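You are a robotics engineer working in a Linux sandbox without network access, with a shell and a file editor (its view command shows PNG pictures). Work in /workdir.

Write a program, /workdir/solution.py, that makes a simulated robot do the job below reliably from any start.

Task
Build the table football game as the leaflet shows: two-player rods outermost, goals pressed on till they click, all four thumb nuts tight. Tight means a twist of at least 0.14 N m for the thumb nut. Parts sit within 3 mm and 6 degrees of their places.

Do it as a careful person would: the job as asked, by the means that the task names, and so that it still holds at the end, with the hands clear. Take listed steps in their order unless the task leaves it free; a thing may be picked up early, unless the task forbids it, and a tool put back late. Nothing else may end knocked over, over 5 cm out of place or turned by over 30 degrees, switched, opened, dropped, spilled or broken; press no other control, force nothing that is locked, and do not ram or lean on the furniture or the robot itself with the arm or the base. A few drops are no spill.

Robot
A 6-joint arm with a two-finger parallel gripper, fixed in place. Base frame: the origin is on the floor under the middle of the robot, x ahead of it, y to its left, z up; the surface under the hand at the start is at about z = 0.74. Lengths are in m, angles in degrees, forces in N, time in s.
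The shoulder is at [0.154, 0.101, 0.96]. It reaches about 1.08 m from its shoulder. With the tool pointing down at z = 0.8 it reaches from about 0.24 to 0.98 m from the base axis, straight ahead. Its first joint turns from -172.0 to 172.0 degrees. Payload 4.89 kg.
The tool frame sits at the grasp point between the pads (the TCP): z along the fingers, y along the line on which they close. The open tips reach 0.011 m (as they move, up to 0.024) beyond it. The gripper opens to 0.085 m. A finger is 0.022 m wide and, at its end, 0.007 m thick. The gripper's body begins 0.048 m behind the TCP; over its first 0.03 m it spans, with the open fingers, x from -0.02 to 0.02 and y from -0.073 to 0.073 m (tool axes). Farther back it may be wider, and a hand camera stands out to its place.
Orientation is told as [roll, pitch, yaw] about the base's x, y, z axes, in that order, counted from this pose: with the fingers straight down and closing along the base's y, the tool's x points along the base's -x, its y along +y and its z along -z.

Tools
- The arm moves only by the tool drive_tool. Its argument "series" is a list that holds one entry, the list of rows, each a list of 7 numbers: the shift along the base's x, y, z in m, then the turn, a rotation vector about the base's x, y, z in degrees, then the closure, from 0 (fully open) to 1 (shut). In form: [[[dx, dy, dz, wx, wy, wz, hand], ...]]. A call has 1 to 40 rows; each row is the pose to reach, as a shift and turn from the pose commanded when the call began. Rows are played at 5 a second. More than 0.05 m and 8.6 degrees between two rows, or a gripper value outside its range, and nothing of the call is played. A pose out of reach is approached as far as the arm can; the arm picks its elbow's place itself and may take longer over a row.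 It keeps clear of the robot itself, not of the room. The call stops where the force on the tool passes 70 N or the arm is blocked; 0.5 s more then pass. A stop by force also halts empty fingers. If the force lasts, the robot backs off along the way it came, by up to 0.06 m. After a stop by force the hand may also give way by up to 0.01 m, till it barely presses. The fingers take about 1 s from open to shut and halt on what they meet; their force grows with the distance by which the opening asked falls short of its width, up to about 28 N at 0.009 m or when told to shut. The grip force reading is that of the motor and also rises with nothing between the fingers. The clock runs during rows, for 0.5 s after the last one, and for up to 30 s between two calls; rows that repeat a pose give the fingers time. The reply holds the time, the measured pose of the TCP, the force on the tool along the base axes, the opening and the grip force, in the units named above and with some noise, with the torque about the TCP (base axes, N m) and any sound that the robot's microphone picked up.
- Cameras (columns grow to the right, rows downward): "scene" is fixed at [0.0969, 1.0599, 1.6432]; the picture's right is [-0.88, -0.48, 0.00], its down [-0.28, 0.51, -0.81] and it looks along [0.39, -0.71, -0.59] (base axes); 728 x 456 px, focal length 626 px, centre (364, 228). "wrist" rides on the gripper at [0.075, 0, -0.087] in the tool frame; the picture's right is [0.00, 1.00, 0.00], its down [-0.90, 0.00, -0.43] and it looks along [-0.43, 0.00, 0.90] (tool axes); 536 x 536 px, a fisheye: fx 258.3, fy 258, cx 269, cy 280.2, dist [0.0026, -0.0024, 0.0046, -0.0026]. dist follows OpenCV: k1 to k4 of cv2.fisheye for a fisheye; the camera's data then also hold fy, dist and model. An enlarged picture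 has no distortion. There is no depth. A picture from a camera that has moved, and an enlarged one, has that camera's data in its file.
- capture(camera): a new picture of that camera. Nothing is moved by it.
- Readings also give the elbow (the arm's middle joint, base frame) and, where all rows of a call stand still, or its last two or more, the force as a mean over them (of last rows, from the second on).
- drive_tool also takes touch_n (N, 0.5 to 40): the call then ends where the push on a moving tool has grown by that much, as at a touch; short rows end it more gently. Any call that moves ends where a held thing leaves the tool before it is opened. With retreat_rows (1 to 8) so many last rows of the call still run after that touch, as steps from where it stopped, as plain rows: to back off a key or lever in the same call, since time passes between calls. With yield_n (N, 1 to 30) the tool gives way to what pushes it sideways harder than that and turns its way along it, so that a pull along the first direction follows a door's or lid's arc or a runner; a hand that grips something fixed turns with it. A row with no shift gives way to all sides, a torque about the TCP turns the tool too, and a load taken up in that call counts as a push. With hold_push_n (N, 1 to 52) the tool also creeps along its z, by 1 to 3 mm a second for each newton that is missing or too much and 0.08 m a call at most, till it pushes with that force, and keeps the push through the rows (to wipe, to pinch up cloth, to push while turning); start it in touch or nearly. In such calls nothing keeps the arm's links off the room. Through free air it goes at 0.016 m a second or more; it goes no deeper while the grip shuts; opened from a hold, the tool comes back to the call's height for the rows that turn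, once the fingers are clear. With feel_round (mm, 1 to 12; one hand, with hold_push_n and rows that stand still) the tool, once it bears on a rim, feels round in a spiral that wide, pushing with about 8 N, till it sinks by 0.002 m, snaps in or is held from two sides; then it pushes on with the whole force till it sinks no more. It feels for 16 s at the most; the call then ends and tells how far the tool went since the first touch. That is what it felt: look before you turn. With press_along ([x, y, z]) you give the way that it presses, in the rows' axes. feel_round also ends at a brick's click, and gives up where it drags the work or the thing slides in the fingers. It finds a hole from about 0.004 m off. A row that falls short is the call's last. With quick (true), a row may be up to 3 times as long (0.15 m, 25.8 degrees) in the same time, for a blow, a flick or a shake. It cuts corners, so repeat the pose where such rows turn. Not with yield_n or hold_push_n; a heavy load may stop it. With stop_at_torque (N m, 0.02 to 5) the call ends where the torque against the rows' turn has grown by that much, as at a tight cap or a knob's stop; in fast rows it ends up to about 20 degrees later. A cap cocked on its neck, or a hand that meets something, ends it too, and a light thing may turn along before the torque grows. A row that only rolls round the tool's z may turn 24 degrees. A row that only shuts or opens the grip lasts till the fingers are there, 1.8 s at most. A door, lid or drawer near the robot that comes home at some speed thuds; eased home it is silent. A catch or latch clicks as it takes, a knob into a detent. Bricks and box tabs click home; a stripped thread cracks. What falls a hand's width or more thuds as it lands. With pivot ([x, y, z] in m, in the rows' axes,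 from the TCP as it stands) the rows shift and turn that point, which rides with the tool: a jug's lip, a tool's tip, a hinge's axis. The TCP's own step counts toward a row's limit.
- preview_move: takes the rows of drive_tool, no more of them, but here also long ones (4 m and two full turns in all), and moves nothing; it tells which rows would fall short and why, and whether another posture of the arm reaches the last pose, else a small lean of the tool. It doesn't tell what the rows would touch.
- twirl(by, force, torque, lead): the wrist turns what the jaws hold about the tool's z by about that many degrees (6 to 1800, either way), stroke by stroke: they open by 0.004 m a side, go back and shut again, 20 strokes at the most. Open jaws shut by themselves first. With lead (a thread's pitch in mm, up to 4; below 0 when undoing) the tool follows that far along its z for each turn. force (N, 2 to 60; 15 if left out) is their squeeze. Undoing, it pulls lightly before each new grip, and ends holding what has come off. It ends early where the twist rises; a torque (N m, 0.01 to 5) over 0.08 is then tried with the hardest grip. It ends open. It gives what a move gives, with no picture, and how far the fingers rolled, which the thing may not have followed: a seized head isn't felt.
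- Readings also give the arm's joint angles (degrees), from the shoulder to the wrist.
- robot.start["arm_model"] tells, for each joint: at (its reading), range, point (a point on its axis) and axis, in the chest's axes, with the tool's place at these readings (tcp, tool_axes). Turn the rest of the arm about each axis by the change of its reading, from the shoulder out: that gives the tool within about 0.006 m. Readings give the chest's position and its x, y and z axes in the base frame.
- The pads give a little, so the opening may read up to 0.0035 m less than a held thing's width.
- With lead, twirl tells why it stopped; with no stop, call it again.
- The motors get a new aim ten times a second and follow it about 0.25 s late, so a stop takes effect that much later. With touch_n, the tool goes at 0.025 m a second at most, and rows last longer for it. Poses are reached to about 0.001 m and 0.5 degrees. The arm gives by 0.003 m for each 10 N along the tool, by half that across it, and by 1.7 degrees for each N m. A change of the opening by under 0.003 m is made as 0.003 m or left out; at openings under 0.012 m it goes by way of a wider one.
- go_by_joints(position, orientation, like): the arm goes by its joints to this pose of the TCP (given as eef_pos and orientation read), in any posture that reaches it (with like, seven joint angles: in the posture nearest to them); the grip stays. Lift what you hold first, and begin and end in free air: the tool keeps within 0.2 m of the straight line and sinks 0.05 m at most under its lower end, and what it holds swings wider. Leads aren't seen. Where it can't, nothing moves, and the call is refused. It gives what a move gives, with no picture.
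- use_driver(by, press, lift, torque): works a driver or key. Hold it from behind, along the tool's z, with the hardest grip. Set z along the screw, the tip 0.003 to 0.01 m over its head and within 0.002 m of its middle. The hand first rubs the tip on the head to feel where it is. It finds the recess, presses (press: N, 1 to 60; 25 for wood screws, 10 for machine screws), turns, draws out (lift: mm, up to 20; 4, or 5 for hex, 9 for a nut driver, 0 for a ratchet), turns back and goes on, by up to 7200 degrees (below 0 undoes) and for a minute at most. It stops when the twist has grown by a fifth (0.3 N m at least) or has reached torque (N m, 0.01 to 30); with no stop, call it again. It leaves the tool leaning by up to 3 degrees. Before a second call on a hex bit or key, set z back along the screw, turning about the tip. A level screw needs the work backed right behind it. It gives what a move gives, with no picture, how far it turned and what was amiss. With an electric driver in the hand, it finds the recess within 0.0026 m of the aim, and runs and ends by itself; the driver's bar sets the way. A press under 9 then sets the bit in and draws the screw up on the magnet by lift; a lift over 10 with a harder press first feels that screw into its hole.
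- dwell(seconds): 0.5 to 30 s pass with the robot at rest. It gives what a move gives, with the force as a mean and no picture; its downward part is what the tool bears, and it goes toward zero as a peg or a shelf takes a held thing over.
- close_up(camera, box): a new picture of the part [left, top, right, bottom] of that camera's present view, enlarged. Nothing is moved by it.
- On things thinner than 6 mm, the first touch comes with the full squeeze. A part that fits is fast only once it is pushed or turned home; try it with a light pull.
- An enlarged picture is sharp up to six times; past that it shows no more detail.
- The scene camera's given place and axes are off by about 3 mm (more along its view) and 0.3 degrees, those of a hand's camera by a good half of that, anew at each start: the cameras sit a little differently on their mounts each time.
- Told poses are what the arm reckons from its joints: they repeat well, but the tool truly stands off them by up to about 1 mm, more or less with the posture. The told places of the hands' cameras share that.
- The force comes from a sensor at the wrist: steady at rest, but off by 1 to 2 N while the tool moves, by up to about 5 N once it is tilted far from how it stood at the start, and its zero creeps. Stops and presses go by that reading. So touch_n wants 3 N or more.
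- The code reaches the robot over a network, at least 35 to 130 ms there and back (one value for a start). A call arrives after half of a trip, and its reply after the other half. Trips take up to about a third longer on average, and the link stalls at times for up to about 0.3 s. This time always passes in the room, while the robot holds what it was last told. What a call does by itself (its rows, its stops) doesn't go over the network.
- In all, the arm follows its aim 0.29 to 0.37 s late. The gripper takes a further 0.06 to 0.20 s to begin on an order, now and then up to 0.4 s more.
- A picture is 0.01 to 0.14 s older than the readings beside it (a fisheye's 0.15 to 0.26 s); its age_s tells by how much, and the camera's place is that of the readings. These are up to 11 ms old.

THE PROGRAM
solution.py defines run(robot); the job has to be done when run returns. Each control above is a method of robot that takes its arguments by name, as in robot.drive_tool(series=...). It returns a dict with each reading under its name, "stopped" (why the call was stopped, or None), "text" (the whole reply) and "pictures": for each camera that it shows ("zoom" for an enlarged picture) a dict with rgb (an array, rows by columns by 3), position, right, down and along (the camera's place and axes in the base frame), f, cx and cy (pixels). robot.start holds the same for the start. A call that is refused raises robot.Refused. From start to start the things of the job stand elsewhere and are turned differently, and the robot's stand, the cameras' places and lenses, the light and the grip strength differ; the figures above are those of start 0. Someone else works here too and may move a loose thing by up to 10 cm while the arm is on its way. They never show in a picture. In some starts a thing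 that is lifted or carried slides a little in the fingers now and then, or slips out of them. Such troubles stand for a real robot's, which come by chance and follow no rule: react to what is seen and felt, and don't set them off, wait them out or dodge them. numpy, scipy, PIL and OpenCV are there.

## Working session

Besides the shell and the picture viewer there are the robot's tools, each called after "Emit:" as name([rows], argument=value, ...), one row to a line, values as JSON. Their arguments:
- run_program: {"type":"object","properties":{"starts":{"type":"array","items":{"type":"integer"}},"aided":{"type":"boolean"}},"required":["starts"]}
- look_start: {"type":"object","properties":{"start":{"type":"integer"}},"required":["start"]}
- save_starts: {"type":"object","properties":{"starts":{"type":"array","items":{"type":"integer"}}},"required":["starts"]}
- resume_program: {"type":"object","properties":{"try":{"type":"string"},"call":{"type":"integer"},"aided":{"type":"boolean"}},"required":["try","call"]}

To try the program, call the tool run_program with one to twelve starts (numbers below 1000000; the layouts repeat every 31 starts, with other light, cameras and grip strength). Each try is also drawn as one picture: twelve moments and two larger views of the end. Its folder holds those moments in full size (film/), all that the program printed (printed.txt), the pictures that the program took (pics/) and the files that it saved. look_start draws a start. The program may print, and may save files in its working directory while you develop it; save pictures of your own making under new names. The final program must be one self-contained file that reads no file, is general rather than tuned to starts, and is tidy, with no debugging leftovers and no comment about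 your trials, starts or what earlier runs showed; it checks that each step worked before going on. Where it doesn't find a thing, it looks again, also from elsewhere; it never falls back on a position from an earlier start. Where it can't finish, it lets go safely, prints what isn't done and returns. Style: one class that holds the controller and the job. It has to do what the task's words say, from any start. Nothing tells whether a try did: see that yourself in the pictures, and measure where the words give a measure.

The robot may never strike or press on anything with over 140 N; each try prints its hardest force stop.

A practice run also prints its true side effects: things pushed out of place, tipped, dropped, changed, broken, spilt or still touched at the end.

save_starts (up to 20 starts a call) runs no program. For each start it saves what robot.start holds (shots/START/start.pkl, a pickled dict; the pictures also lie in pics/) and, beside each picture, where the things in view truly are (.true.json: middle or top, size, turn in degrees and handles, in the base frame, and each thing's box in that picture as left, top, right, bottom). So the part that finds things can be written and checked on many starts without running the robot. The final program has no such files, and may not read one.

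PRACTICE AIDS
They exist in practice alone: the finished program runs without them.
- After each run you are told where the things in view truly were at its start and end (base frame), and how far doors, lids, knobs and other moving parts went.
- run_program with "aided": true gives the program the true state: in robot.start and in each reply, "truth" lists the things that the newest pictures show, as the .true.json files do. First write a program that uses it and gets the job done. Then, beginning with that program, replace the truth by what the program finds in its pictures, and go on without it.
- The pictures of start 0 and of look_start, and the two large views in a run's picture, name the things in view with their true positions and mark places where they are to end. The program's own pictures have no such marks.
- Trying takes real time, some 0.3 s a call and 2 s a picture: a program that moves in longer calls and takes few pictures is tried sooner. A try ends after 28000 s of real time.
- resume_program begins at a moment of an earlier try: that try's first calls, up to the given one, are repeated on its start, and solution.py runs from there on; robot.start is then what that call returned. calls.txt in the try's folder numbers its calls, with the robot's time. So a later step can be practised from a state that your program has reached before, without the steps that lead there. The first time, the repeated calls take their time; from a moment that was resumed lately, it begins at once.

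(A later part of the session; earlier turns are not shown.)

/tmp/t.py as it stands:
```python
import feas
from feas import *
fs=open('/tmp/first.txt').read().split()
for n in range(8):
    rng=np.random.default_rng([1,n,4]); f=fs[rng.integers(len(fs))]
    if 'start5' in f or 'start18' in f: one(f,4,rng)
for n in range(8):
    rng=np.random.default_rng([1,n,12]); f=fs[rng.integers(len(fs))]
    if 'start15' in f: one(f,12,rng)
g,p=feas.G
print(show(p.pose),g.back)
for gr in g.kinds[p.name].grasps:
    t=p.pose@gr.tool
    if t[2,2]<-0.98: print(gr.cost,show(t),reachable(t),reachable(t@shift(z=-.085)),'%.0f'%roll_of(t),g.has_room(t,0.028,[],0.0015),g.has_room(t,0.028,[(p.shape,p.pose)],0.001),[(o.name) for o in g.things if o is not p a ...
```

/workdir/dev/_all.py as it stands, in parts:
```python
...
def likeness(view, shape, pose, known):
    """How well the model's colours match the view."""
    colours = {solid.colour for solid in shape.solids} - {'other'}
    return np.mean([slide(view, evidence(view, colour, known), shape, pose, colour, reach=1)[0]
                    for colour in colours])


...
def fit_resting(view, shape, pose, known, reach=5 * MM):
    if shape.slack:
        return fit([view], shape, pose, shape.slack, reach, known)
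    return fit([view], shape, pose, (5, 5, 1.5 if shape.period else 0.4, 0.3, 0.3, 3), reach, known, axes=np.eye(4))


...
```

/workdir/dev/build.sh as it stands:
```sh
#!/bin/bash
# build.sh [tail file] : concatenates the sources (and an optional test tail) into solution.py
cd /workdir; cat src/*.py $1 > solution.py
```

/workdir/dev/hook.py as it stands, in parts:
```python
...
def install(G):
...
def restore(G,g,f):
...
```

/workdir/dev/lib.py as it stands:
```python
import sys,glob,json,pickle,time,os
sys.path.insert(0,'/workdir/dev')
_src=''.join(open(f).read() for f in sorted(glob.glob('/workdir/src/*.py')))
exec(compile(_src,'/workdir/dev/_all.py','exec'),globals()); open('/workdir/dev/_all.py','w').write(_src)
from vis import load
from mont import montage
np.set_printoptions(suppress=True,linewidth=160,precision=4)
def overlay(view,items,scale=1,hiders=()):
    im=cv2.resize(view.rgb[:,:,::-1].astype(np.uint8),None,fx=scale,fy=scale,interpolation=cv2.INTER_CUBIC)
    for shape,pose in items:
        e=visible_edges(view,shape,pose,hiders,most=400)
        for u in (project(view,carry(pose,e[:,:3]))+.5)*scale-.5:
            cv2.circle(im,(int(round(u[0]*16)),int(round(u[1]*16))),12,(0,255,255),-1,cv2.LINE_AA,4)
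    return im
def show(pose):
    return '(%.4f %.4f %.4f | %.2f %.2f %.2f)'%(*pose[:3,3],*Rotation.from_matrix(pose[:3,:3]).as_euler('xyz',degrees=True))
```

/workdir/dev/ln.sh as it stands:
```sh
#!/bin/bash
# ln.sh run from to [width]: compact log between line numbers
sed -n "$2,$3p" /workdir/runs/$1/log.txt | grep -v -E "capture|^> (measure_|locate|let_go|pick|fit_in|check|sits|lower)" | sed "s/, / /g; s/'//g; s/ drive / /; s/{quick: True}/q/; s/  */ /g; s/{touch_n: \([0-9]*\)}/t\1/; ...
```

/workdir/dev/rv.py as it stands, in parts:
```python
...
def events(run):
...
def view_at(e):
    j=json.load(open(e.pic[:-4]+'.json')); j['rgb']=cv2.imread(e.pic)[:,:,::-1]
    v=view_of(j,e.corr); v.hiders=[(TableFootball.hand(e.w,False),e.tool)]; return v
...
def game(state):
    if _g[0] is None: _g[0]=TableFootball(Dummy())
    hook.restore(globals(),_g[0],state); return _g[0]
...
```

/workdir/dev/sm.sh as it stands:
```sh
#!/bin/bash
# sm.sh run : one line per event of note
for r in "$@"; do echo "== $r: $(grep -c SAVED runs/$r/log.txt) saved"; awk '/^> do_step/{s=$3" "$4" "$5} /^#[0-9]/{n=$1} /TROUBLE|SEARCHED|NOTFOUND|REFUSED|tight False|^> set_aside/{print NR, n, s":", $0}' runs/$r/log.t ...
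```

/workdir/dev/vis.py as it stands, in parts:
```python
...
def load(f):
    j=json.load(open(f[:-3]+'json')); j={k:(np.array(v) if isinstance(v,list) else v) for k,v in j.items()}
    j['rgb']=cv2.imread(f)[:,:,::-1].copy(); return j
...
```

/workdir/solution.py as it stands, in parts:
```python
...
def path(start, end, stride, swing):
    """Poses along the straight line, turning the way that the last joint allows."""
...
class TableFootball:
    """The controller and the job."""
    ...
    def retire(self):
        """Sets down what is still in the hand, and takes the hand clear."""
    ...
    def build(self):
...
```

```bash
cd /workdir/dev && cat > py.sh <<'EOF'
#!/bin/bash
# py.sh file args: python with dev/ on the path
cd /workdir/dev; PYTHONPATH=/workdir/dev:$PYTHONPATH python3 "$@"
EOF
chmod +x py.sh; ./py.sh /tmp/t.py 2>&1 | cut -c1-200 | head -30
```

```text
019_start18 red goal 0 at 0.60,0.33 yaw -205 blue three-player rod 17 ok w66 t50 1s
019_start18 red goal 2 at 0.61,0.34 yaw -144 blue three-player rod 17 ok w66 t40|w66 t50 8s
018_start5 red goal 2 at 0.59,0.48 yaw 41  ok w66 t40|w66 t50 15s
019_start15 thumb nut 0 at 0.81,-0.35 yaw -36 board 27 ok w20 t10|w20 t50|w20 t0 10s
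019_start15 thumb nut 0 at 0.83,-0.35 yaw -137 board 48 FAIL no hold  0s
(0.8293 -0.3485 0.7500 | 90.00 0.00 108.58) 1.0221614351755042
5.0 (0.8350 -0.3466 0.7691 | 180.00 0.00 18.58) True True 128 True True ['blue two-player rod']
5.0 (0.8350 -0.3466 0.7691 | -180.00 0.00 -161.42) True True -52 True True ['blue two-player rod']
6.0 (0.8382 -0.3455 0.7688 | 180.00 10.00 18.58) True True 131 True True ['blue two-player rod']
6.0 (0.8319 -0.3476 0.7688 | 180.00 -10.00 18.58) True True 126 True True ['blue two-player rod']
6.0 (0.8319 -0.3476 0.7688 | -180.00 10.00 -161.42) True True -54 True True ['blue two-player rod']
6.0 (0.8382 -0.3455 0.7688 | -180.00 -10.00 -161.42) True True -49 True True ['blue two-player rod']
6.333333333333333 (0.8388 -0.3453 0.7691 | 180.00 0.00 18.58) True True 128 True True ['blue two-player rod']
6.333333333333333 (0.8312 -0.3478 0.7691 | 180.00 0.00 18.58) True True 128 True True ['blue two-player rod']
6.333333333333333 (0.8312 -0.3478 0.7691 | -180.00 0.00 -161.42) True True -52 True True ['blue two-player rod']
6.333333333333333 (0.8388 -0.3453 0.7691 | -180.00 0.00 -161.42) True True -52 True True ['blue two-player rod']
7.333333333333333 (0.8419 -0.3443 0.7681 | 180.00 10.00 18.58) True True 131 True True ['blue two-player rod']
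7.333333333333333 (0.8344 -0.3468 0.7695 | 180.00 10.00 18.58) True True 131 True True ['blue two-player rod']
7.333333333333333 (0.8356 -0.3464 0.7695 | 180.00 -10.00 18.58) True True 126 True True ['blue two-player rod']
7.333333333333333 (0.8281 -0.3489 0.7681 | 180.00 -10.00 18.58) True True 126 True True ['blue two-player rod']
7.333333333333333 (0.8281 -0.3489 0.7681 | -180.00 10.00 -161.42) True True -54 True True ['blue two-player rod']
7.333333333333333 (0.8356 -0.3464 0.7695 | -180.00 10.00 -161.42) True True -54 True True ['blue two-player rod']
7.333333333333333 (0.8344 -0.3468 0.7695 | -180.00 -10.00 -161.42) True True -49 True True ['blue two-player rod']
7.333333333333333 (0.8419 -0.3443 0.7681 | -180.00 -10.00 -161.42) True True -49 True True ['blue two-player rod']
```

```bash
cd /workdir/dev && cat > t3.py <<'EOF'


def run(robot):
    import sys; sys.path.insert(0,'/workdir/dev'); import hook
    hook.install(globals())
    spy=hook.Spy(robot); g=TableFootball(spy)
    cfg={}; exec(open('/workdir/dev/drops.txt').read(),cfg)
    rng=np.random.default_rng([cfg['seed']]+[int(abs(v)*1e4) for v in robot.start['eef_pos']])
    drops={int(rng.choice(group)) for group in cfg['groups']}
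    if robot.start['time']>1:
        hook.restore(globals(),g,open('/workdir/dev/resume.txt').read().strip())
        g.survey=lambda:None
    now=[None]; plain=spy.drive_tool
    def drive(series,**o):
        rows=series[0]
        if o.get('quick') and g.load and now[0] in drops and len(rows)>6:
            drops.discard(now[0]); k=int(rng.integers(1,int(0.55*len(rows))+1))
            rows=[list(r) for r in rows[:k+3]]
            for r in rows[k:]: r[6]=max(0,1-(g.grasp.width+0.012)/0.085)
            hook.log('FORCED DROP',g.load.name,'row',k,[round(v*1000) for v in rows[k][:3]])
            plain(series=[rows],**o)
            return dict(plain(series=[[[0,0,0,0,0,0,1]]*3]),stopped='forced')
        return plain(series=series,**o)
    spy.drive_tool=drive
    persist=g.persist
    def mypersist(attempt,step):
        i=next(i for i,s in enumerate(g.steps) if s is step); now[0]=i if attempt.__name__!='make_room' else None
        if step.part or i in cfg['skip']: return
        try: persist(attempt,step)
        except Failure as f:
            hook.log('TROUBLE FAILED',f)
            if i<4: raise
            g.retire()
    g.persist=mypersist
    g.build()
EOF
cat > drops.txt <<'EOF'
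seed=1
groups=[(0,1),(2,3),(4,5),(6,7,8,9),(10,11),(12,),(16,17),(18,19)]
skip=(13,14,15)
EOF
sed -i 's/TROUBLE|SEARCHED/FORCED|NOTHING|TROUBLE|SEARCHED/' sm.sh; ./build.sh dev/t3.py; cd ..; python3 -c "import ast;ast.parse(open('solution.py').read())"
```

```text
(no output)
```

Emit:
run_program(starts=[9,11,14,16])

```text
start 9: the program ran to its end; ended at 4281 s after 2304 calls; force stops 0; side effects: none; picture: runs/020_start9/film.png
truly, at the start (base frame, m): end wall middle [0.516, -0.104, 0.768], turned 28.0 degrees; side wall middle [0.606, -0.43, 0.773], turned -3.0 degrees; top rail middle [0.599, -0.54, 0.769], turned -3.0 degrees; red score bar middle [0.475, 0.15, 0.753], turned -140.0 degrees; small white ball middle [0.756, 0.386, 0.75], turned 105.0 degrees; end wall middle [0.979, -0.426, 0.768], turned -67.0 degrees; side wall middle [0.602, -0.486, 0.773], turned -3.0 degrees; top rail middle [0.596, -0.594, 0.769], turned -3.0 degrees; blue score bar middle [0.592, 0.45, 0.753], turned 174.0 degrees; small white ball middle [0.771, 0.346, 0.75], turned 158.0 degrees; red two-player rod middle [0.697, 0.15, 0.78], turned -90.0 degrees; blue three-player rod middle [0.697, 0.25, 0.78], turned -90.0 degrees; red three-player rod middle [0.697, 0.1, 0.78], turned -90.0 degrees; blue two-player rod middle [0.697, 0.2, 0.78], turned -90.0 degrees; red goal middle [0.67, 0.332, 0.757], turned -106.0 degrees; blue goal middle [0.744, 0.5, 0.757], turned 131.0 degrees
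truly, at the end (base frame, m): end wall middle [0.713, -0.016, 0.788], turned -90.0 degrees; side wall middle [0.801, -0.161, 0.785], turned -90.0 degrees; top rail middle [0.801, -0.16, 0.815], turned 90.0 degrees; red score bar middle [0.713, -0.016, 0.823], turned -90.0 degrees; end wall middle [0.713, -0.305, 0.788], turned 90.0 degrees; side wall middle [0.625, -0.161, 0.785], turned 90.0 degrees; top rail middle [0.625, -0.16, 0.815], turned -90.0 degrees; blue score bar middle [0.714, -0.305, 0.823], turned -90.0 degrees; small white ball middle [0.801, -0.16, 0.828], turned -65.0 degrees; red two-player rod middle [0.688, -0.065, 0.793], turned -90.0 degrees; blue three-player rod middle [0.739, -0.128, 0.793], turned 90.0 degrees; red three-player rod middle [0.688, -0.192, 0.793], turned -90.0 degrees; blue two-player rod middle [0.739, -0.256, 0.793], turned 90.0 degrees; red goal middle [0.713, 0.013, 0.777], turned -90.0 degrees; thumb nut middle [0.96, -0.333, 0.746], turned 133.0 degrees; thumb nut middle [0.939, -0.09, 0.746], turned -52.0 degrees
end wall: it has left the fingers
side wall: it has left the fingers
blue goal: it has left the fingers
blue two-player rod: it has left the fingers
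top rail: it has left the fingers
thumb nut: it has left the fingers
blue score bar: it has left the fingers
ball: there is no way to hold it
ball: the ball is not to be seen
ball: the ball is not to be seen
ball: the ball is not to be seen
ball: the ball is not to be seen
ball: the ball is not to be seen
ball: the ball is not to be seen
ball: the ball is not to be seen
ball: the ball is not to be seen
ball: the ball is not to be seen
ball: the ball is not to be seen
ball: the ball is not to be seen
ball: the ball is not to be seen
ball: the ball is not to be seen
ball: the ball is not to be seen
ball: the ball is not to be seen
Not done: ['thumb nut', 'thumb nut', 'thumb nut', 'ball']

start 11: the program ran to its end; ended at 1415 s after 608 calls; force stops 0; side effects: none; picture: runs/020_start11/film.png
truly, at the start (base frame, m): end wall middle [0.637, -0.488, 0.768], turned 91.0 degrees; side wall middle [0.639, -0.576, 0.773], turned -11.0 degrees; top rail middle [0.617, -0.684, 0.769], turned -11.0 degrees; red score bar middle [0.649, 0.445, 0.753], turned 93.0 degrees; small white ball middle [0.917, 0.461, 0.75], turned -20.0 degrees; end wall middle [0.937, -0.514, 0.768], turned 110.0 degrees; side wall middle [0.628, -0.631, 0.773], turned -11.0 degrees; top rail middle [0.607, -0.737, 0.769], turned -11.0 degrees; blue score bar middle [0.554, 0.368, 0.753], turned -68.0 degrees; small white ball middle [0.769, 0.408, 0.75], turned -156.0 degrees; red two-player rod middle [0.716, 0.094, 0.78], turned -80.0 degrees; blue three-player rod middle [0.7, 0.193, 0.78], turned -80.0 degrees; red three-player rod middle [0.519, 0.138, 0.768], turned -3.0 degrees; blue two-player rod middle [0.708, 0.144, 0.78], turned -80.0 degrees; red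 goal middle [0.608, 0.307, 0.757], turned -88.0 degrees; blue goal middle [0.726, 0.306, 0.757], turned -24.0 degrees
truly, at the end (base frame, m): end wall middle [0.713, -0.355, 0.788], turned 90.0 degrees; side wall middle [0.625, -0.21, 0.785], turned -90.0 degrees; top rail middle [0.801, -0.21, 0.815], turned -90.0 degrees; red score bar middle [0.713, -0.065, 0.823], turned -90.0 degrees; small white ball middle [0.625, -0.21, 0.828], turned -22.0 degrees; end wall middle [0.713, -0.064, 0.788], turned -90.0 degrees; side wall middle [0.801, -0.21, 0.785], turned 90.0 degrees; top rail middle [0.625, -0.21, 0.815], turned 90.0 degrees; blue score bar middle [0.713, -0.354, 0.823], turned -90.0 degrees; small white ball middle [0.801, -0.21, 0.828], turned 112.0 degrees; red two-player rod middle [0.687, -0.114, 0.793], turned -90.0 degrees; blue three-player rod middle [0.738, -0.178, 0.793], turned 90.0 degrees; red three-player rod middle [0.687, -0.242, 0.793], turned -90.0 degrees; blue two-player rod middle [0.739, -0.305, 0.793], turned 90.0 degrees; red goal middle [0.713, -0.036, 0.777], turned -90.0 degrees; blue goal middle [0.713, -0.383, 0.777], turned -90.0 degrees
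end wall: it has left the fingers
side wall: it has left the fingers
side wall: it does not go in
red goal: it has left the fingers
red two-player rod: it has left the fingers
top rail: it has left the fingers
thumb nut: it has left the fingers
red score bar: it has left the fingers
ball: it has left the fingers
Not done: ['thumb nut', 'thumb nut', 'thumb nut']

start 14: the program ran to its end; ended at 1586 s after 634 calls; force stops 0; side effects: none; picture: runs/020_start14/film.png
truly, at the start (base frame, m): end wall middle [0.687, -0.358, 0.768], turned 90.0 degrees; side wall middle [0.73, -0.491, 0.773], turned 15.0 degrees; top rail middle [0.757, -0.598, 0.769], turned 15.0 degrees; red score bar middle [0.435, 0.272, 0.753], turned 74.0 degrees; small white ball middle [0.418, 0.325, 0.75], turned -138.0 degrees; end wall middle [0.663, -0.407, 0.768], turned -92.0 degrees; side wall middle [0.744, -0.545, 0.773], turned 15.0 degrees; top rail middle [0.771, -0.65, 0.769], turned 15.0 degrees; blue score bar middle [0.58, 0.397, 0.753], turned 106.0 degrees; small white ball middle [0.803, 0.315, 0.75], turned 60.0 degrees; red two-player rod middle [0.65, 0.198, 0.78], turned -86.0 degrees; blue three-player rod middle [0.556, 0.5, 0.768], turned 92.0 degrees; red three-player rod middle [0.468, -0.107, 0.768], turned 19.0 degrees; blue two-player rod middle [0.647, 0.248, 0.78], turned -86.0 degrees; red goal middle [0.82, 0.548, 0.757], turned 121.0 degrees; blue goal middle [0.696, 0.417, 0.757], turned -145.0 degrees
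truly, at the end (base frame, m): end wall middle [0.664, -0.255, 0.788], turned 90.0 degrees; side wall middle [0.751, -0.11, 0.785], turned -90.0 degrees; top rail middle [0.751, -0.111, 0.815], turned 90.0 degrees; red score bar middle [0.663, 0.034, 0.823], turned -90.0 degrees; small white ball middle [0.576, -0.11, 0.828], turned 137.0 degrees; end wall middle [0.662, 0.035, 0.788], turned -90.0 degrees; side wall middle [0.575, -0.111, 0.785], turned 90.0 degrees; top rail middle [0.576, -0.11, 0.815], turned -90.0 degrees; blue score bar middle [0.664, -0.255, 0.823], turned -90.0 degrees; small white ball middle [0.751, -0.111, 0.828], turned 58.0 degrees; red two-player rod middle [0.638, -0.015, 0.793], turned -90.0 degrees; blue three-player rod middle [0.689, -0.079, 0.793], turned 90.0 degrees; red three-player rod middle [0.637, -0.142, 0.793], turned -90.0 degrees; blue two-player rod middle [0.689, -0.206, 0.793], turned 90.0 degrees; red goal middle [0.663, 0.063, 0.777], turned -90.0 degrees; blue goal middle [0.663, -0.284, 0.777], turned -90.0 degrees
end wall: it has left the fingers
thumb nut: it is no longer between the fingers
side wall: it has left the fingers
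side wall: there is no way to hold it
side wall: it has slid in the fingers
red goal: it has slid in the fingers
blue goal: it has left the fingers
red three-player rod: it has left the fingers
top rail: it has left the fingers
thumb nut: it has left the fingers
blue score bar: it has left the fingers
ball: it has left the fingers
Not done: ['thumb nut', 'thumb nut', 'thumb nut']

start 16: the program ran to its end; ended at 1417 s after 568 calls; force stops 0; side effects: none; picture: runs/020_start16/film.png
truly, at the start (base frame, m): end wall middle [0.677, -0.344, 0.768], turned 92.0 degrees; side wall middle [0.712, -0.442, 0.773], turned 1.0 degrees; top rail middle [0.714, -0.552, 0.769], turned 1.0 degrees; red score bar middle [0.578, 0.472, 0.753], turned -145.0 degrees; small white ball middle [0.557, 0.341, 0.75], turned -132.0 degrees; end wall middle [0.936, -0.249, 0.768], turned 169.0 degrees; side wall middle [0.713, -0.498, 0.773], turned 1.0 degrees; top rail middle [0.716, -0.606, 0.769], turned 1.0 degrees; blue score bar middle [0.475, 0.342, 0.753], turned 3.0 degrees; small white ball middle [0.646, 0.406, 0.75], turned -124.0 degrees; red two-player rod middle [0.663, 0.184, 0.78], turned -90.0 degrees; blue three-player rod middle [0.663, 0.284, 0.78], turned -90.0 degrees; red three-player rod middle [0.663, 0.134, 0.78], turned -90.0 degrees; blue two-player rod middle [0.663, 0.234, 0.78], turned -90.0 degrees; red goal middle [0.733, 0.509, 0.757], turned 95.0 degrees; blue goal middle [0.396, 0.512, 0.757], turned -109.0 degrees
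truly, at the end (base frame, m): end wall middle [0.663, 0.034, 0.788], turned -90.0 degrees; side wall middle [0.751, -0.11, 0.785], turned -90.0 degrees; top rail middle [0.575, -0.11, 0.815], turned 90.0 degrees; red score bar middle [0.663, 0.035, 0.823], turned -90.0 degrees; small white ball middle [0.575, -0.11, 0.828], turned -97.0 degrees; end wall middle [0.662, -0.255, 0.788], turned 90.0 degrees; side wall middle [0.575, -0.11, 0.785], turned 90.0 degrees; top rail middle [0.751, -0.111, 0.815], turned -90.0 degrees; blue score bar middle [0.663, -0.255, 0.823], turned -90.0 degrees; small white ball middle [0.751, -0.111, 0.828], turned 145.0 degrees; red two-player rod middle [0.637, -0.014, 0.793], turned -90.0 degrees; blue three-player rod middle [0.688, -0.078, 0.793], turned 90.0 degrees; red three-player rod middle [0.638, -0.142, 0.793], turned -90.0 degrees; blue two-player rod middle [0.688, -0.206, 0.793], turned 90.0 degrees; red goal middle [0.663, 0.063, 0.777], turned -90.0 degrees; blue goal middle [0.663, -0.284, 0.777], turned -90.0 degrees
end wall: it has left the fingers
side wall: it has left the fingers
red goal: it has left the fingers
red goal: it has slid in the fingers
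red two-player rod: it has left the fingers
blue three-player rod: it has left the fingers
blue two-player rod: it has left the fingers
top rail: it has left the fingers
thumb nut: it has left the fingers
blue score bar: it has left the fingers
ball: it has left the fingers
Not done: ['thumb nut', 'thumb nut', 'thumb nut']
```

```bash
cd /workdir; for r in 9 11 14 16; do echo "== $r"; awk '/^> do_step/{s=$3" "$4} /FORCED|NOTHING|TROUBLE|SEARCHED|NOTFOUND|^> set_aside|plan cost [1-9][0-9]/{print NR, $0}' runs/020_start$r/log.txt | grep -v "it has left" | sed 's/  */ /g; s/\.[0-9][0-9]* / /g; s/ width / w/; s/ share / s/' | cut -c1-120 | head -48; done
```

```text
== 9
72 FORCED DROP end wall row 3 [0, 0, 77]
91 SEARCHED (519 -97 739 | -0 0 34.76) s0 n 1437 end wall v15 cpu 11
216 FORCED DROP side wall row 3 [0, 0, 71]
235 SEARCHED (606 -430 747 | 0 -0 176.87) s0 n 957 side wall v29 cpu 8
393 FORCED DROP blue goal row 8 [-6, -156, 95]
412 SEARCHED (759 266 766 | 167 -72 89.81) s0 n 1381 blue goal v46 cpu 14
420 plan cost 39 w34 fits 0 tilt 18 (759 266 766 | 167 -72 89.96)
426 > set_aside 
439 plan cost 16 w66 fits 1 tilt 50 (540 300 755 | 26 -89 -116.67)
445 > set_aside 
622 FORCED DROP blue two-player rod row 2 [0, 0, 40]
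641 SEARCHED (723 199 789 | 0 -0 -89.83) s0 n 1705 blue two-player rod v71 cpu 17
738 FORCED DROP top rail row 5 [0, 0, 91]
757 SEARCHED (596 -594 764 | 1 0 177.38) s0 n 1045 top rail v85 cpu 6
815 FORCED DROP thumb nut row 3 [0, 0, 77]
834 SEARCHED (939 -90 739 | -0 -0 0.01) s0 n 285 thumb nut v95 cpu 2
941 FORCED DROP blue score bar row 2 [0, 0, 40]
960 SEARCHED (593 446 740 | -0 -0 -7.35) s0 n 1198 blue score bar v108 cpu 10
1005 NOTFOUND (755 385 740 | 0 0 0.00) s0 n 40
1019 SEARCHED (799 334 738 | 0 0 -1.20) s0 n 114 ball v117 cpu 1
1060 NOTFOUND (771 344 740 | 0 0 0.00) s0 n 38
1074 NOTHING [ 1 -0 0 ] ball v126 cpu 1
1084 NOTHING [ 0 -0 0 ] ball v129 cpu 1
1094 SEARCHED (690 845 728 | -0 -0 -0.00) s0 n 92 ball v132 cpu 2
1120 NOTHING [0 0 0 ] ball v139 cpu 1
1133 SEARCHED (688 835 736 | -45 -0 1.30) s0 n 48 ball v143 cpu 1
1134 TROUBLE there is no way to hold it
1160 NOTHING [0 0 0 ] ball v149 cpu 1
1173 NOTHING [0 0 0 ] ball v153 cpu 2
1189 NOTHING [0 0 0 ] ball v158 cpu 2
1202 NOTHING [0 0 0 ] ball v162 cpu 0
1212 NOTHING [0 0 0 ] ball v165 cpu 1
1222 NOTHING [0 0 0 ] ball v168 cpu 0
1235 NOTHING [0 0 0 ] ball v172 cpu 0
1245 NOTHING [ 0 -0 0 ] ball v175 cpu 1
1255 NOTHING [ 0 -0 0 ] ball v178 cpu 0
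1265 NOTHING [ 0 -0 0 ] ball v181 cpu 0
1275 NOTHING [0 0 0 ] ball v184 cpu 0
1288 NOTHING [ 0 -0 0 ] ball v188 cpu 0
1298 NOTHING [ 0 -0 0.75] ball v191 cpu 0
1314 NOTHING [ 0 -0 0 ] ball v196 cpu 0
1327 NOTHING [ 0 -0 0 ] ball v200 cpu 0
1334 TROUBLE the ball is not to be seen
1354 NOTHING [0 0 0 ] ball v207 cpu 2
1367 NOTHING [0 0 0 ] ball v211 cpu 1
1377 NOTHING [0 0 0 ] ball v214 cpu 1
1387 NOTHING [0 0 0 ] ball v217 cpu 0
1400 NOTHING [ 0 -0 0 ] ball v221 cpu 0
== 11
72 FORCED DROP end wall row 6 [6, 32, 114]
91 SEARCHED (625 -498 749 | 0 -60 78.94) s0 n 1566 end wall v15 cpu 17
154 plan cost 19 w72 fits 0 tilt 10 (625 -498 750 | -0 -60 79.14)
160 > set_aside 
227 plan cost 10 w20 fits 1 tilt 0 (901 -308 740 | 0 0 0.00)
233 > set_aside
303 FORCED DROP side wall row 9 [-7, 183, 102]
322 SEARCHED (624 -454 743 | 90 0 19.63) s0 n 1745 side wall v37 cpu 6
330 plan cost 35 w50 fits 0 tilt 0 (624 -454 743 | 89 -0 19.59)
336 > set_aside 
349 plan cost 20 w8 fits 1 tilt 55 (653 -186 764 | 89 -0 -0.04)
393 TROUBLE it does not go in
397 > set_aside 
471 FORCED DROP red goal row 2 [0, 0, 40]
490 SEARCHED (602 302 740 | -0 -0 -84.98) s0 n 1068 red goal v52 cpu 11
619 FORCED DROP red two-player rod row 2 [0, 0, 40]
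638 SEARCHED (741 97 789 | -0 -0 -80.58) s0 n 1719 red two-player rod v68 cpu 22
771 FORCED DROP top rail row 5 [0, 0, 91]
790 SEARCHED (616 -685 764 | -0 0 -10.78) s0 n 1046 top rail v86 cpu 9
890 FORCED DROP thumb nut row 6 [18, 6, 114]
909 SEARCHED (514 -451 739 | -0 0 -5.00) s0 n 283 thumb nut v100 cpu 2
983 FORCED DROP red score bar row 9 [16, -109, 140]
1002 SEARCHED (672 332 739 | 0 -0 -121.38) s0 n 1194 red score bar v110 cpu 10
1122 NOTFOUND (916 460 740 | 0 0 0.00) s0 n 34
1136 SEARCHED (917 458 739 | 0 0 0.00) s0 n 98 ball v127 cpu 2
1141 NOTFOUND (917 458 739 | 0 0 0.00) s0 n 98
1155 SEARCHED (917 458 739 | 0 0 0.01) s0 n 98 ball v132 cpu 2
1168 FORCED DROP ball row 3 [0, 0, 69]
1187 SEARCHED (917 458 739 | 0 0 1.20) s0 n 98 ball v138 cpu 1
1194 NOTFOUND (917 458 739 | 0 0 0.00) s0 n 98
1208 SEARCHED (916 458 739 | 0 0 -4.99) s0 n 98 ball v143 cpu 1
== 14
127 FORCED DROP end wall row 7 [-24, 103, 116]
146 SEARCHED (673 -308 750 | 19 -89 72.02) s0 n 1360 end wall v19 cpu 16
154 plan cost 20 w72 fits 0 tilt 40 (673 -309 751 | -12 -89 103.76)
160 > set_aside 
226 plan cost 10 w20 fits 1 tilt 0 (810 -111 740 | 0 0 0.00)
231 TROUBLE it is no longer between the fingers
246 SEARCHED (816 -200 738 | -0 -0 -4.99) s0 n 284 thumb nut v31 cpu 2
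255 plan cost 10 w20 fits 1 tilt 0 (816 -200 739 | 0 0 0.00)
261 > set_aside
331 FORCED DROP side wall row 10 [-105, 272, 103]
350 SEARCHED (645 -335 786 | -88 18 -137.03) s0 n 1251 side wall v43 cpu 17
371 SEARCHED (645 -335 787 | 89 -18 42.94) s0 n 1595 side wall v48 cpu 18
372 TROUBLE there is no way to hold it
382 plan cost 35 w50 fits 0 tilt 18 (645 -336 787 | 89 -18 42.91)
388 > set_aside 
401 plan cost 20 w8 fits 1 tilt 55 (602 -28 763 | 89 0 -0.07)
411 TROUBLE it has slid in the fingers
464 plan cost 15 w66 fits 0 tilt 8 (818 547 739 | 0 0 120.46)
470 > set_aside 
493 TROUBLE it has slid in the fingers
538 FORCED DROP blue goal row 5 [0, 0, 95]
557 SEARCHED (697 433 754 | 11 89 68.73) s0 n 1116 blue goal v67 cpu 14
565 plan cost 35 w34 fits 0 tilt 0 (697 434 755 | -82 89 -24.57)
571 > set_aside 
584 plan cost 16 w66 fits 1 tilt 50 (478 389 755 | -34 -89 34.32)
590 > set_aside 
647 FORCED DROP red three-player rod row 9 [85, -18, 94]
666 SEARCHED (488 -70 746 | -20 -85 4.91) s0 n 1099 red three-player rod v80 cpu 23
674 plan cost 37 w6 fits 1 tilt 10 (489 -69 748 | -14 -84 -1.32)
881 FORCED DROP top rail row 6 [-19, 54, 107]
900 SEARCHED (761 -628 763 | 3 -0 -162.82) s0 n 1053 top rail v106 cpu 4
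959 FORCED DROP thumb nut row 2 [0, 0, 40]
978 SEARCHED (539 -361 738 | -0 0 -4.99) s0 n 283 thumb nut v116 cpu 2
1086 FORCED DROP blue score bar row 8 [12, -93, 126]
1105 SEARCHED (587 351 739 | -0 -0 -73.42) s0 n 1108 blue score bar v129 cpu 9
1151 NOTFOUND (532 -731 740 | 0 0 0.00) s0 n 40
1168 NOTHING [ 0 -0 0 ] ball v139 cpu 0
1178 NOTHING [ 0 -0 0 ] ball v142 cpu 0
1188 NOTHING [ 0 -0 0 ] ball v145 cpu 0
1205 SEARCHED (416 324 738 | 0 0 0.00) s0 n 114 ball v150 cpu 1
1218 FORCED DROP ball row 3 [0, 0, 69]
1237 SEARCHED (417 324 738 | 0 0 0.01) s0 n 114 ball v156 cpu 1
== 16
128 FORCED DROP end wall row 5 [0, 0, 114]
147 SEARCHED (926 -245 750 | -67 -89 -124.07) s0 n 1345 end wall v19 cpu 12
155 plan cost 36 w72 fits 0 tilt 10 (926 -246 751 | -76 -89 -115.20)
161 > set_aside 
179 plan cost 20 w72 fits 0 tilt 40 (451 -300 751 | -9 -89 54.45)
185 > set_aside 
262 FORCED DROP side wall row 6 [6, 47, 102]
281 SEARCHED (710 -441 747 | 0 -0 -178.73) s0 n 952 side wall v34 cpu 9
399 FORCED DROP red goal row 8 [-16, -102, 96]
418 SEARCHED (715 376 739 | 0 -0 141.36) s0 n 1115 red goal v48 cpu 14
436 TROUBLE it has slid in the fingers
574 SEARCHED (681 195 793 | 2 3 -82.16) s0 n 1771 red two-player rod v65 cpu 24
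628 FORCED DROP blue three-player rod row 6 [2, -28, 94]
647 SEARCHED (688 272 793 | 2 -4 -98.12) s0 n 1601 blue three-player rod v75 cpu 20
719 SEARCHED (725 116 779 | -13 -35 -94.89) s0 n 1780 blue two-player rod v85 cpu 21
773 FORCED DROP top rail row 7 [9, 111, 91]
792 SEARCHED (721 -468 763 | 0 0 -163.06) s0 n 1045 top rail v95 cpu 8
893 FORCED DROP thumb nut row 7 [30, 26, 114]
912 SEARCHED (396 -415 740 | -0 0 5.00) s0 n 283 thumb nut v109 cpu 2
1016 FORCED DROP blue score bar row 2 [0, 0, 40]
1035 SEARCHED (474 343 740 | -0 0 -179.79) s0 n 1208 blue score bar v122 cpu 9
1124 FORCED DROP ball row 9 [8, -225, 110]
1143 SEARCHED (561 107 739 | 0 0 0.01) s0 n 112 ball v136 cpu 1
```

```bash
cd /workdir; dev/ln.sh 020_start9 996 1135 150 | grep -v "^#" | tr '\n' ';' | sed 's/ view /v/g'; cat dev/mont.py | head -30; ls runs/020_start9 | grep -E "^(v11[0-9]|v12|f1[1-4])" | tr '\n' ' '
```

```text
 off (-0.1 0.9 -2.3 | 0.07 -0.11 -0.39) share 0.84 n 321 True;SAVED 490 cpu 203;> do_step ball;v113; NOTFOUND (755.6 385.7 740.0 | 0.00 0.00 0.00) share 0.00 n 40;> search_for ;v114;v115;v116;v117; SEARCHED (799.4 334.2 738.8 | 0.00 0.00 -1.20) share 0.59 n 114 ball v117 cpu 1;v118; found (799.7 334.6 738.6 | 0.00 0.00 0.00) share 0.68 n 38; plan cost 0.0 width 20.0 fits 1 tilt 0 (799.7 334.6 738.6 | 0.00 0.00 0.00);v119; preclose (801.0 334.9 738.8 | -0.00 -0.00 -0.00) share 1.00 n 34;v120; held (-1.7 0.8 28.3 | 180.00 -0.00 -180.00) share 0.62 n 29 slid -1.1 0.8 -0.0 | 0.0 0.0 0.0; board (714.0 -160.7 760.0 | 0.01 0.03 -89.73) share 0.82 n 279; bears at -0.9;v121; board (713.9 -161.1 760.0 | 0.01 0.03 -89.72) share 0.83 n 260; off (1.2 0.5 -0.9 | -0.00 0.00 -0.00) share 0.97 n 38 True;SAVED 514 cpu 206;> do_step ball;v122; NOTFOUND (771.4 344.5 740.0 | 0.00 0.00 0.00) share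 0.00 n 38;> search_for ;v123;v124;v125;v126; NOTHING [ 1.069 -0.158 0.75 ] ball v126 cpu 1;v127;v128;v129; NOTHING [ 0.934 -0.024 0.75 ] ball v129 cpu 1;v130;v131;v132; SEARCHED (690.8 845.8 728.6 | -0.01 -0.01 -0.00) share 0.61 n 92 ball v132 cpu 2;v133; found (690.5 846.1 728.6 | 0.00 0.00 0.00) share 0.74 n 34;> search_for ;v134;v135;v136;v137;v138;v139; NOTHING [0.806 0.583 0.75 ] ball v139 cpu 1;v140;v141;v142;v143; SEARCHED (688.5 835.0 736.3 | -45.83 -0.01 1.30) share 0.69 n 48 ball v143 cpu 1;TROUBLE there is no way to hold it;> recover;import sys,cv2,numpy as np
def montage(files,out,cols,scale=1.0,labels=None):
    ims=[cv2.imread(f) if isinstance(f,str) else f for f in files]
    h=max(i.shape[0] for i in ims);w=max(i.shape[1] for i in ims)
    rows=(len(ims)+cols-1)//cols
    M=np.zeros((rows*h,cols*w,3),np.uint8)
    for k,i in enumerate(ims):
        i=i.copy()
        lab=labels[k] if labels else (files[k] if isinstance(files[k],str) else str(k))
        cv2.putText(i,str(lab)[-40:],(5,15),cv2.FONT_HERSHEY_SIMPLEX,0.5,(0,255,255),1)
        M[k//cols*h:k//cols*h+i.shape[0],k%cols*w:k%cols*w+i.shape[1]]=i
    if scale!=1: M=cv2.resize(M,None,fx=scale,fy=scale,interpolation=cv2.INTER_AREA if scale<1 else cv2.INTER_CUBIC)
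    cv2.imwrite(out,M)
if __name__=='__main__':
    montage(sys.argv[4:],sys.argv[1],int(sys.argv[2]),float(sys.argv[3]))
f117.jpg f126.jpg f129.jpg f132.jpg f139.jpg f143.jpg f149.jpg v111.jpg v112.jpg v113.jpg v118.jpg v120.jpg v121.jpg v122.jpg 
```

```bash
cd /workdir/runs; python3 ../dev/mont.py ../dev/m.png 3 0.6 020_start9/v113.jpg 020_start9/v118.jpg 020_start9/v122.jpg $(grep -B3 NOTFOUND 020_start11/log.txt | grep view | awk '{printf "020_start11/v%03d.jpg ",$2}'); python3 ../dev/mont.py ../dev/m1.png 1 0.7 020_start9/f117.jpg 020_start9/f132.jpg 020_start11/f127.jpg
```

```text
(no output)
```

View /workdir/dev/m.png

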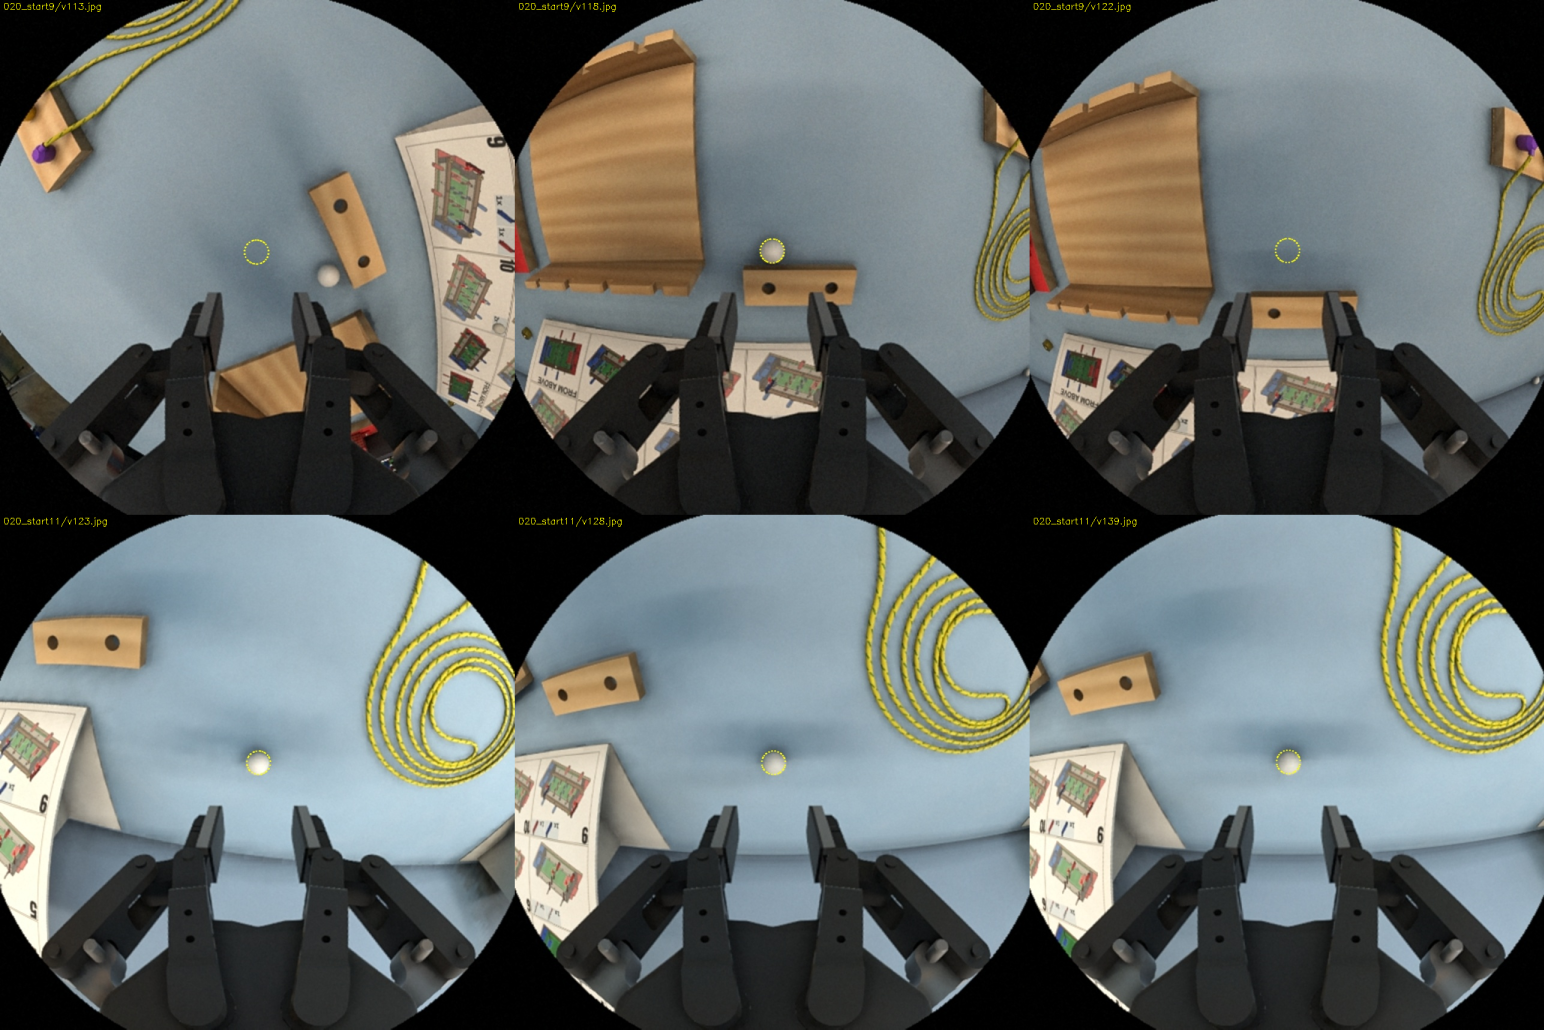

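View /workdir/dev/m1.png

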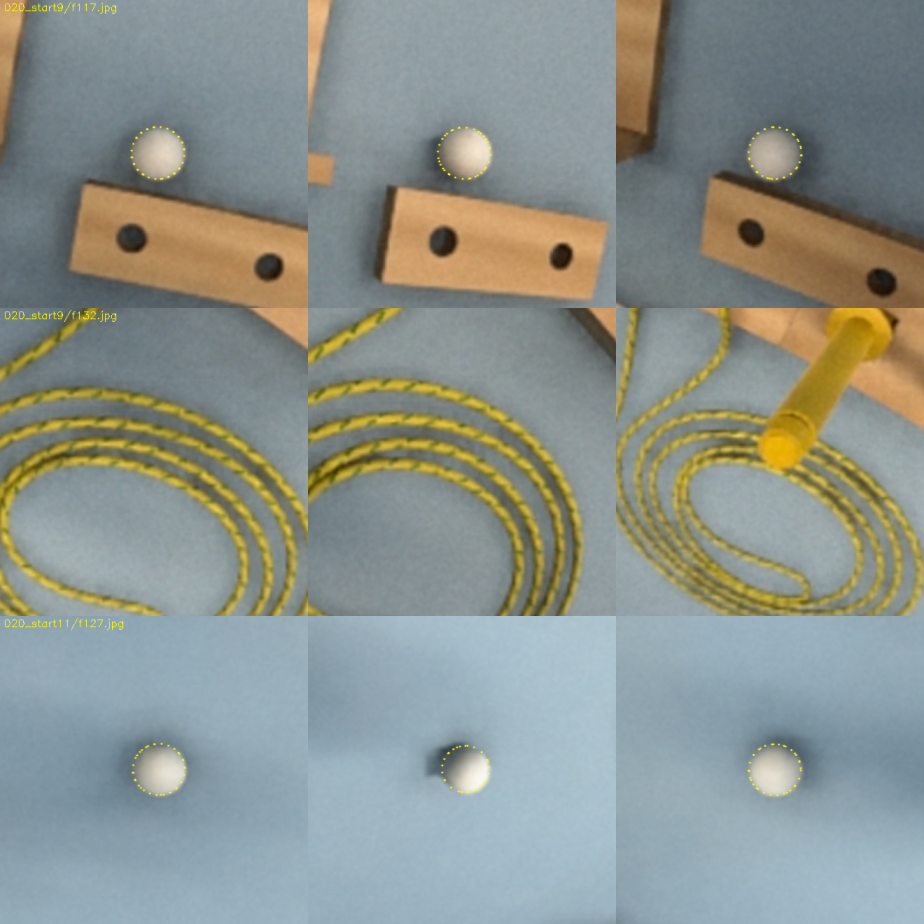

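```bash
cd /workdir/dev; cat > /tmp/t.py <<'EOF'
from rv import *
import lib
out=[]
for run in sorted(os.listdir('/workdir/runs')):
    if run[:3] not in('017','018','019','020') or not os.path.exists('/workdir/runs/%s/log.txt'%run): continue
    try: ev=events(run)
    except Exception as ex: continue
    for e in ev:
        if e.step.startswith('ball') and e.kind in('found','NOTFOUND','preclose','off') and e.pic:
            g=game(e.state); sh=g.kinds['ball'].shape; v=view_at(e)
            if e.kind=='off': continue
            known=[(t.shape,t.pose) for t in g.things if t.name!='ball']
            p,share,n=fit_resting(v,sh,e.pose,known)
            m=likeness(v,sh,p,known)
            w=Record(**vars(v)); lg=np.log(v.rgb+4); c=np.exp((lg[...,0]-lg[...,2]))*110; w.rgb=np.dstack([c,c,c])
            p2,share2,n2=fit_resting(w,sh,e.pose,known)
            out.append((share,run[2:],e.kind,e.n,m,share2,np.linalg.norm((p2-p)[:2,3])*1000,(p[2,3]-.74)*1000,(p2[2,3]-.74)*1000))
for o in sorted(out)[:26]: print('%.2f %s %s v%d match %.2f | chroma share %.2f d %.1f z %.1f %.1f'%o)
a=np.array([[o[0],*o[4:]] for o in out if o[4]>0.1]); print(len(a),np.percentile(a,[0,10,50,90,100],axis=0).round(2))
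EOF
./py.sh /tmp/t.py
```

```text
0.00 0_start9 NOTFOUND v113 match 0.00 | chroma share 0.00 d 0.0 z 0.0 0.0
0.00 0_start9 NOTFOUND v122 match 0.00 | chroma share 0.00 d 0.5 z 0.0 0.0
0.00 0_start9 found v318 match 0.00 | chroma share 0.00 d 0.0 z -1.2 -1.2
0.00 0_start9 found v546 match 0.00 | chroma share 0.00 d 0.0 z -11.6 -11.6
0.00 0_start9 found v719 match 0.00 | chroma share 0.00 d 0.0 z -6.7 -6.7
0.00 0_start9 found v948 match 0.00 | chroma share 0.00 d 0.0 z -11.7 -11.7
0.00 0_start9 preclose v119 match 0.00 | chroma share 0.00 d 0.0 z -1.2 -1.2
0.00 7_start4 NOTFOUND v82 match 0.00 | chroma share 0.03 d 1.6 z 0.1 0.1
0.00 8_start11 NOTFOUND v95 match 0.15 | chroma share 0.00 d 0.0 z 0.1 0.1
0.00 8_start11 NOTFOUND v97 match 0.00 | chroma share 0.00 d 0.0 z 0.1 0.1
0.00 8_start11 NOTFOUND v104 match 0.00 | chroma share 0.00 d 0.0 z 0.1 0.1
0.00 8_start11 NOTFOUND v111 match 0.14 | chroma share 0.00 d 0.0 z 0.1 0.1
0.00 8_start11 NOTFOUND v113 match 0.00 | chroma share 0.00 d 0.0 z 0.0 0.0
0.00 8_start11 NOTFOUND v117 match 0.00 | chroma share 0.00 d 0.0 z 0.1 0.1
0.00 8_start11 NOTFOUND v124 match 0.06 | chroma share 0.00 d 0.0 z 0.1 0.1
0.00 8_start11 NOTFOUND v125 match 0.00 | chroma share 0.00 d 0.0 z 0.0 0.0
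0.00 8_start11 NOTFOUND v127 match -0.00 | chroma share 0.21 d 2.4 z -0.0 0.0
0.00 8_start11 NOTFOUND v129 match 0.00 | chroma share 0.00 d 0.0 z 0.1 0.1
0.00 8_start11 NOTFOUND v132 match 0.04 | chroma share 0.00 d 0.0 z 0.1 0.1
0.00 8_start11 NOTFOUND v133 match -0.00 | chroma share 0.00 d 0.0 z 0.1 0.1
0.00 8_start11 NOTFOUND v138 match 0.01 | chroma share 0.00 d 0.0 z 10.0 10.0
0.00 8_start11 NOTFOUND v142 match 0.00 | chroma share 0.00 d 0.0 z 0.1 0.1
0.00 8_start11 NOTFOUND v144 match 0.00 | chroma share 0.00 d 0.0 z 0.0 0.0
0.00 8_start11 NOTFOUND v148 match 0.00 | chroma share 0.00 d 0.0 z 0.1 0.1
0.00 8_start11 NOTFOUND v155 match 0.00 | chroma share 0.00 d 0.0 z 0.1 0.1
0.00 8_start11 NOTFOUND v157 match 0.00 | chroma share 0.00 d 0.0 z 0.0 0.0
57 [[ 0.    0.11  0.    0.   -1.54 -1.43]
 [ 0.44  0.15  0.4   0.15 -0.8  -0.71]
 [ 0.65  0.6   1.    0.51 -0.24 -0.19]
 [ 0.98  0.71  1.    2.66  0.07  0.07]
 [ 1.    0.77  1.    6.65  0.13  0.2 ]]
```

```bash
cd /workdir/dev; sed -i 's/^for o in sorted(out)\[:26\]/out=[o for o in out if o[4]>0.2]\nfor o in sorted(out)[:16]/' /tmp/t.py; ./py.sh /tmp/t.py
```

```text
0.44 0_start11 NOTFOUND v128 match 0.67 | chroma share 0.84 d 0.6 z -0.3 -0.5
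0.44 8_start11 found v261 match 0.54 | chroma share 0.97 d 3.1 z -0.0 -0.0
0.47 8_start11 NOTFOUND v283 match 0.68 | chroma share 1.00 d 2.1 z -0.0 -0.1
0.47 0_start11 NOTFOUND v123 match 0.66 | chroma share 0.94 d 1.4 z -0.0 -0.2
0.47 8_start11 found v297 match 0.55 | chroma share 0.82 d 2.4 z 0.1 0.0
0.50 8_start13 NOTFOUND v80 match 0.58 | chroma share 1.00 d 0.5 z -0.1 -0.2
0.53 8_start13 NOTFOUND v83 match 0.62 | chroma share 1.00 d 1.3 z -0.0 -0.2
0.53 0_start11 NOTFOUND v139 match 0.69 | chroma share 1.00 d 0.9 z -0.7 -0.9
0.55 7_start4 found v87 match 0.68 | chroma share 1.00 d 1.1 z -0.1 -0.0
0.56 8_start11 NOTFOUND v256 match 0.27 | chroma share 0.89 d 6.1 z 0.0 -0.0
0.57 8_start13 found v76 match 0.68 | chroma share 1.00 d 0.8 z -0.2 -0.3
0.58 8_start11 NOTFOUND v204 match 0.42 | chroma share 0.58 d 3.4 z 0.0 0.0
0.59 8_start13 found v95 match 0.34 | chroma share 0.61 d 5.9 z -0.0 -0.1
0.59 0_start11 found v133 match 0.67 | chroma share 1.00 d 0.8 z -0.4 -0.6
0.59 0_start11 found v144 match 0.63 | chroma share 1.00 d 1.0 z -0.2 -0.4
0.60 0_start14 found v161 match 0.70 | chroma share 1.00 d 0.5 z -1.4 -1.4
44 [[ 0.44  0.23  0.5   0.11 -1.54 -1.43]
 [ 0.48  0.38  0.83  0.3  -0.69 -0.59]
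 [ 0.65  0.64  1.    0.67 -0.27 -0.25]
 [ 0.99  0.73  1.    2.89 -0.    0.  ]
 [ 1.    0.77  1.    6.65  0.13  0.2 ]]
```

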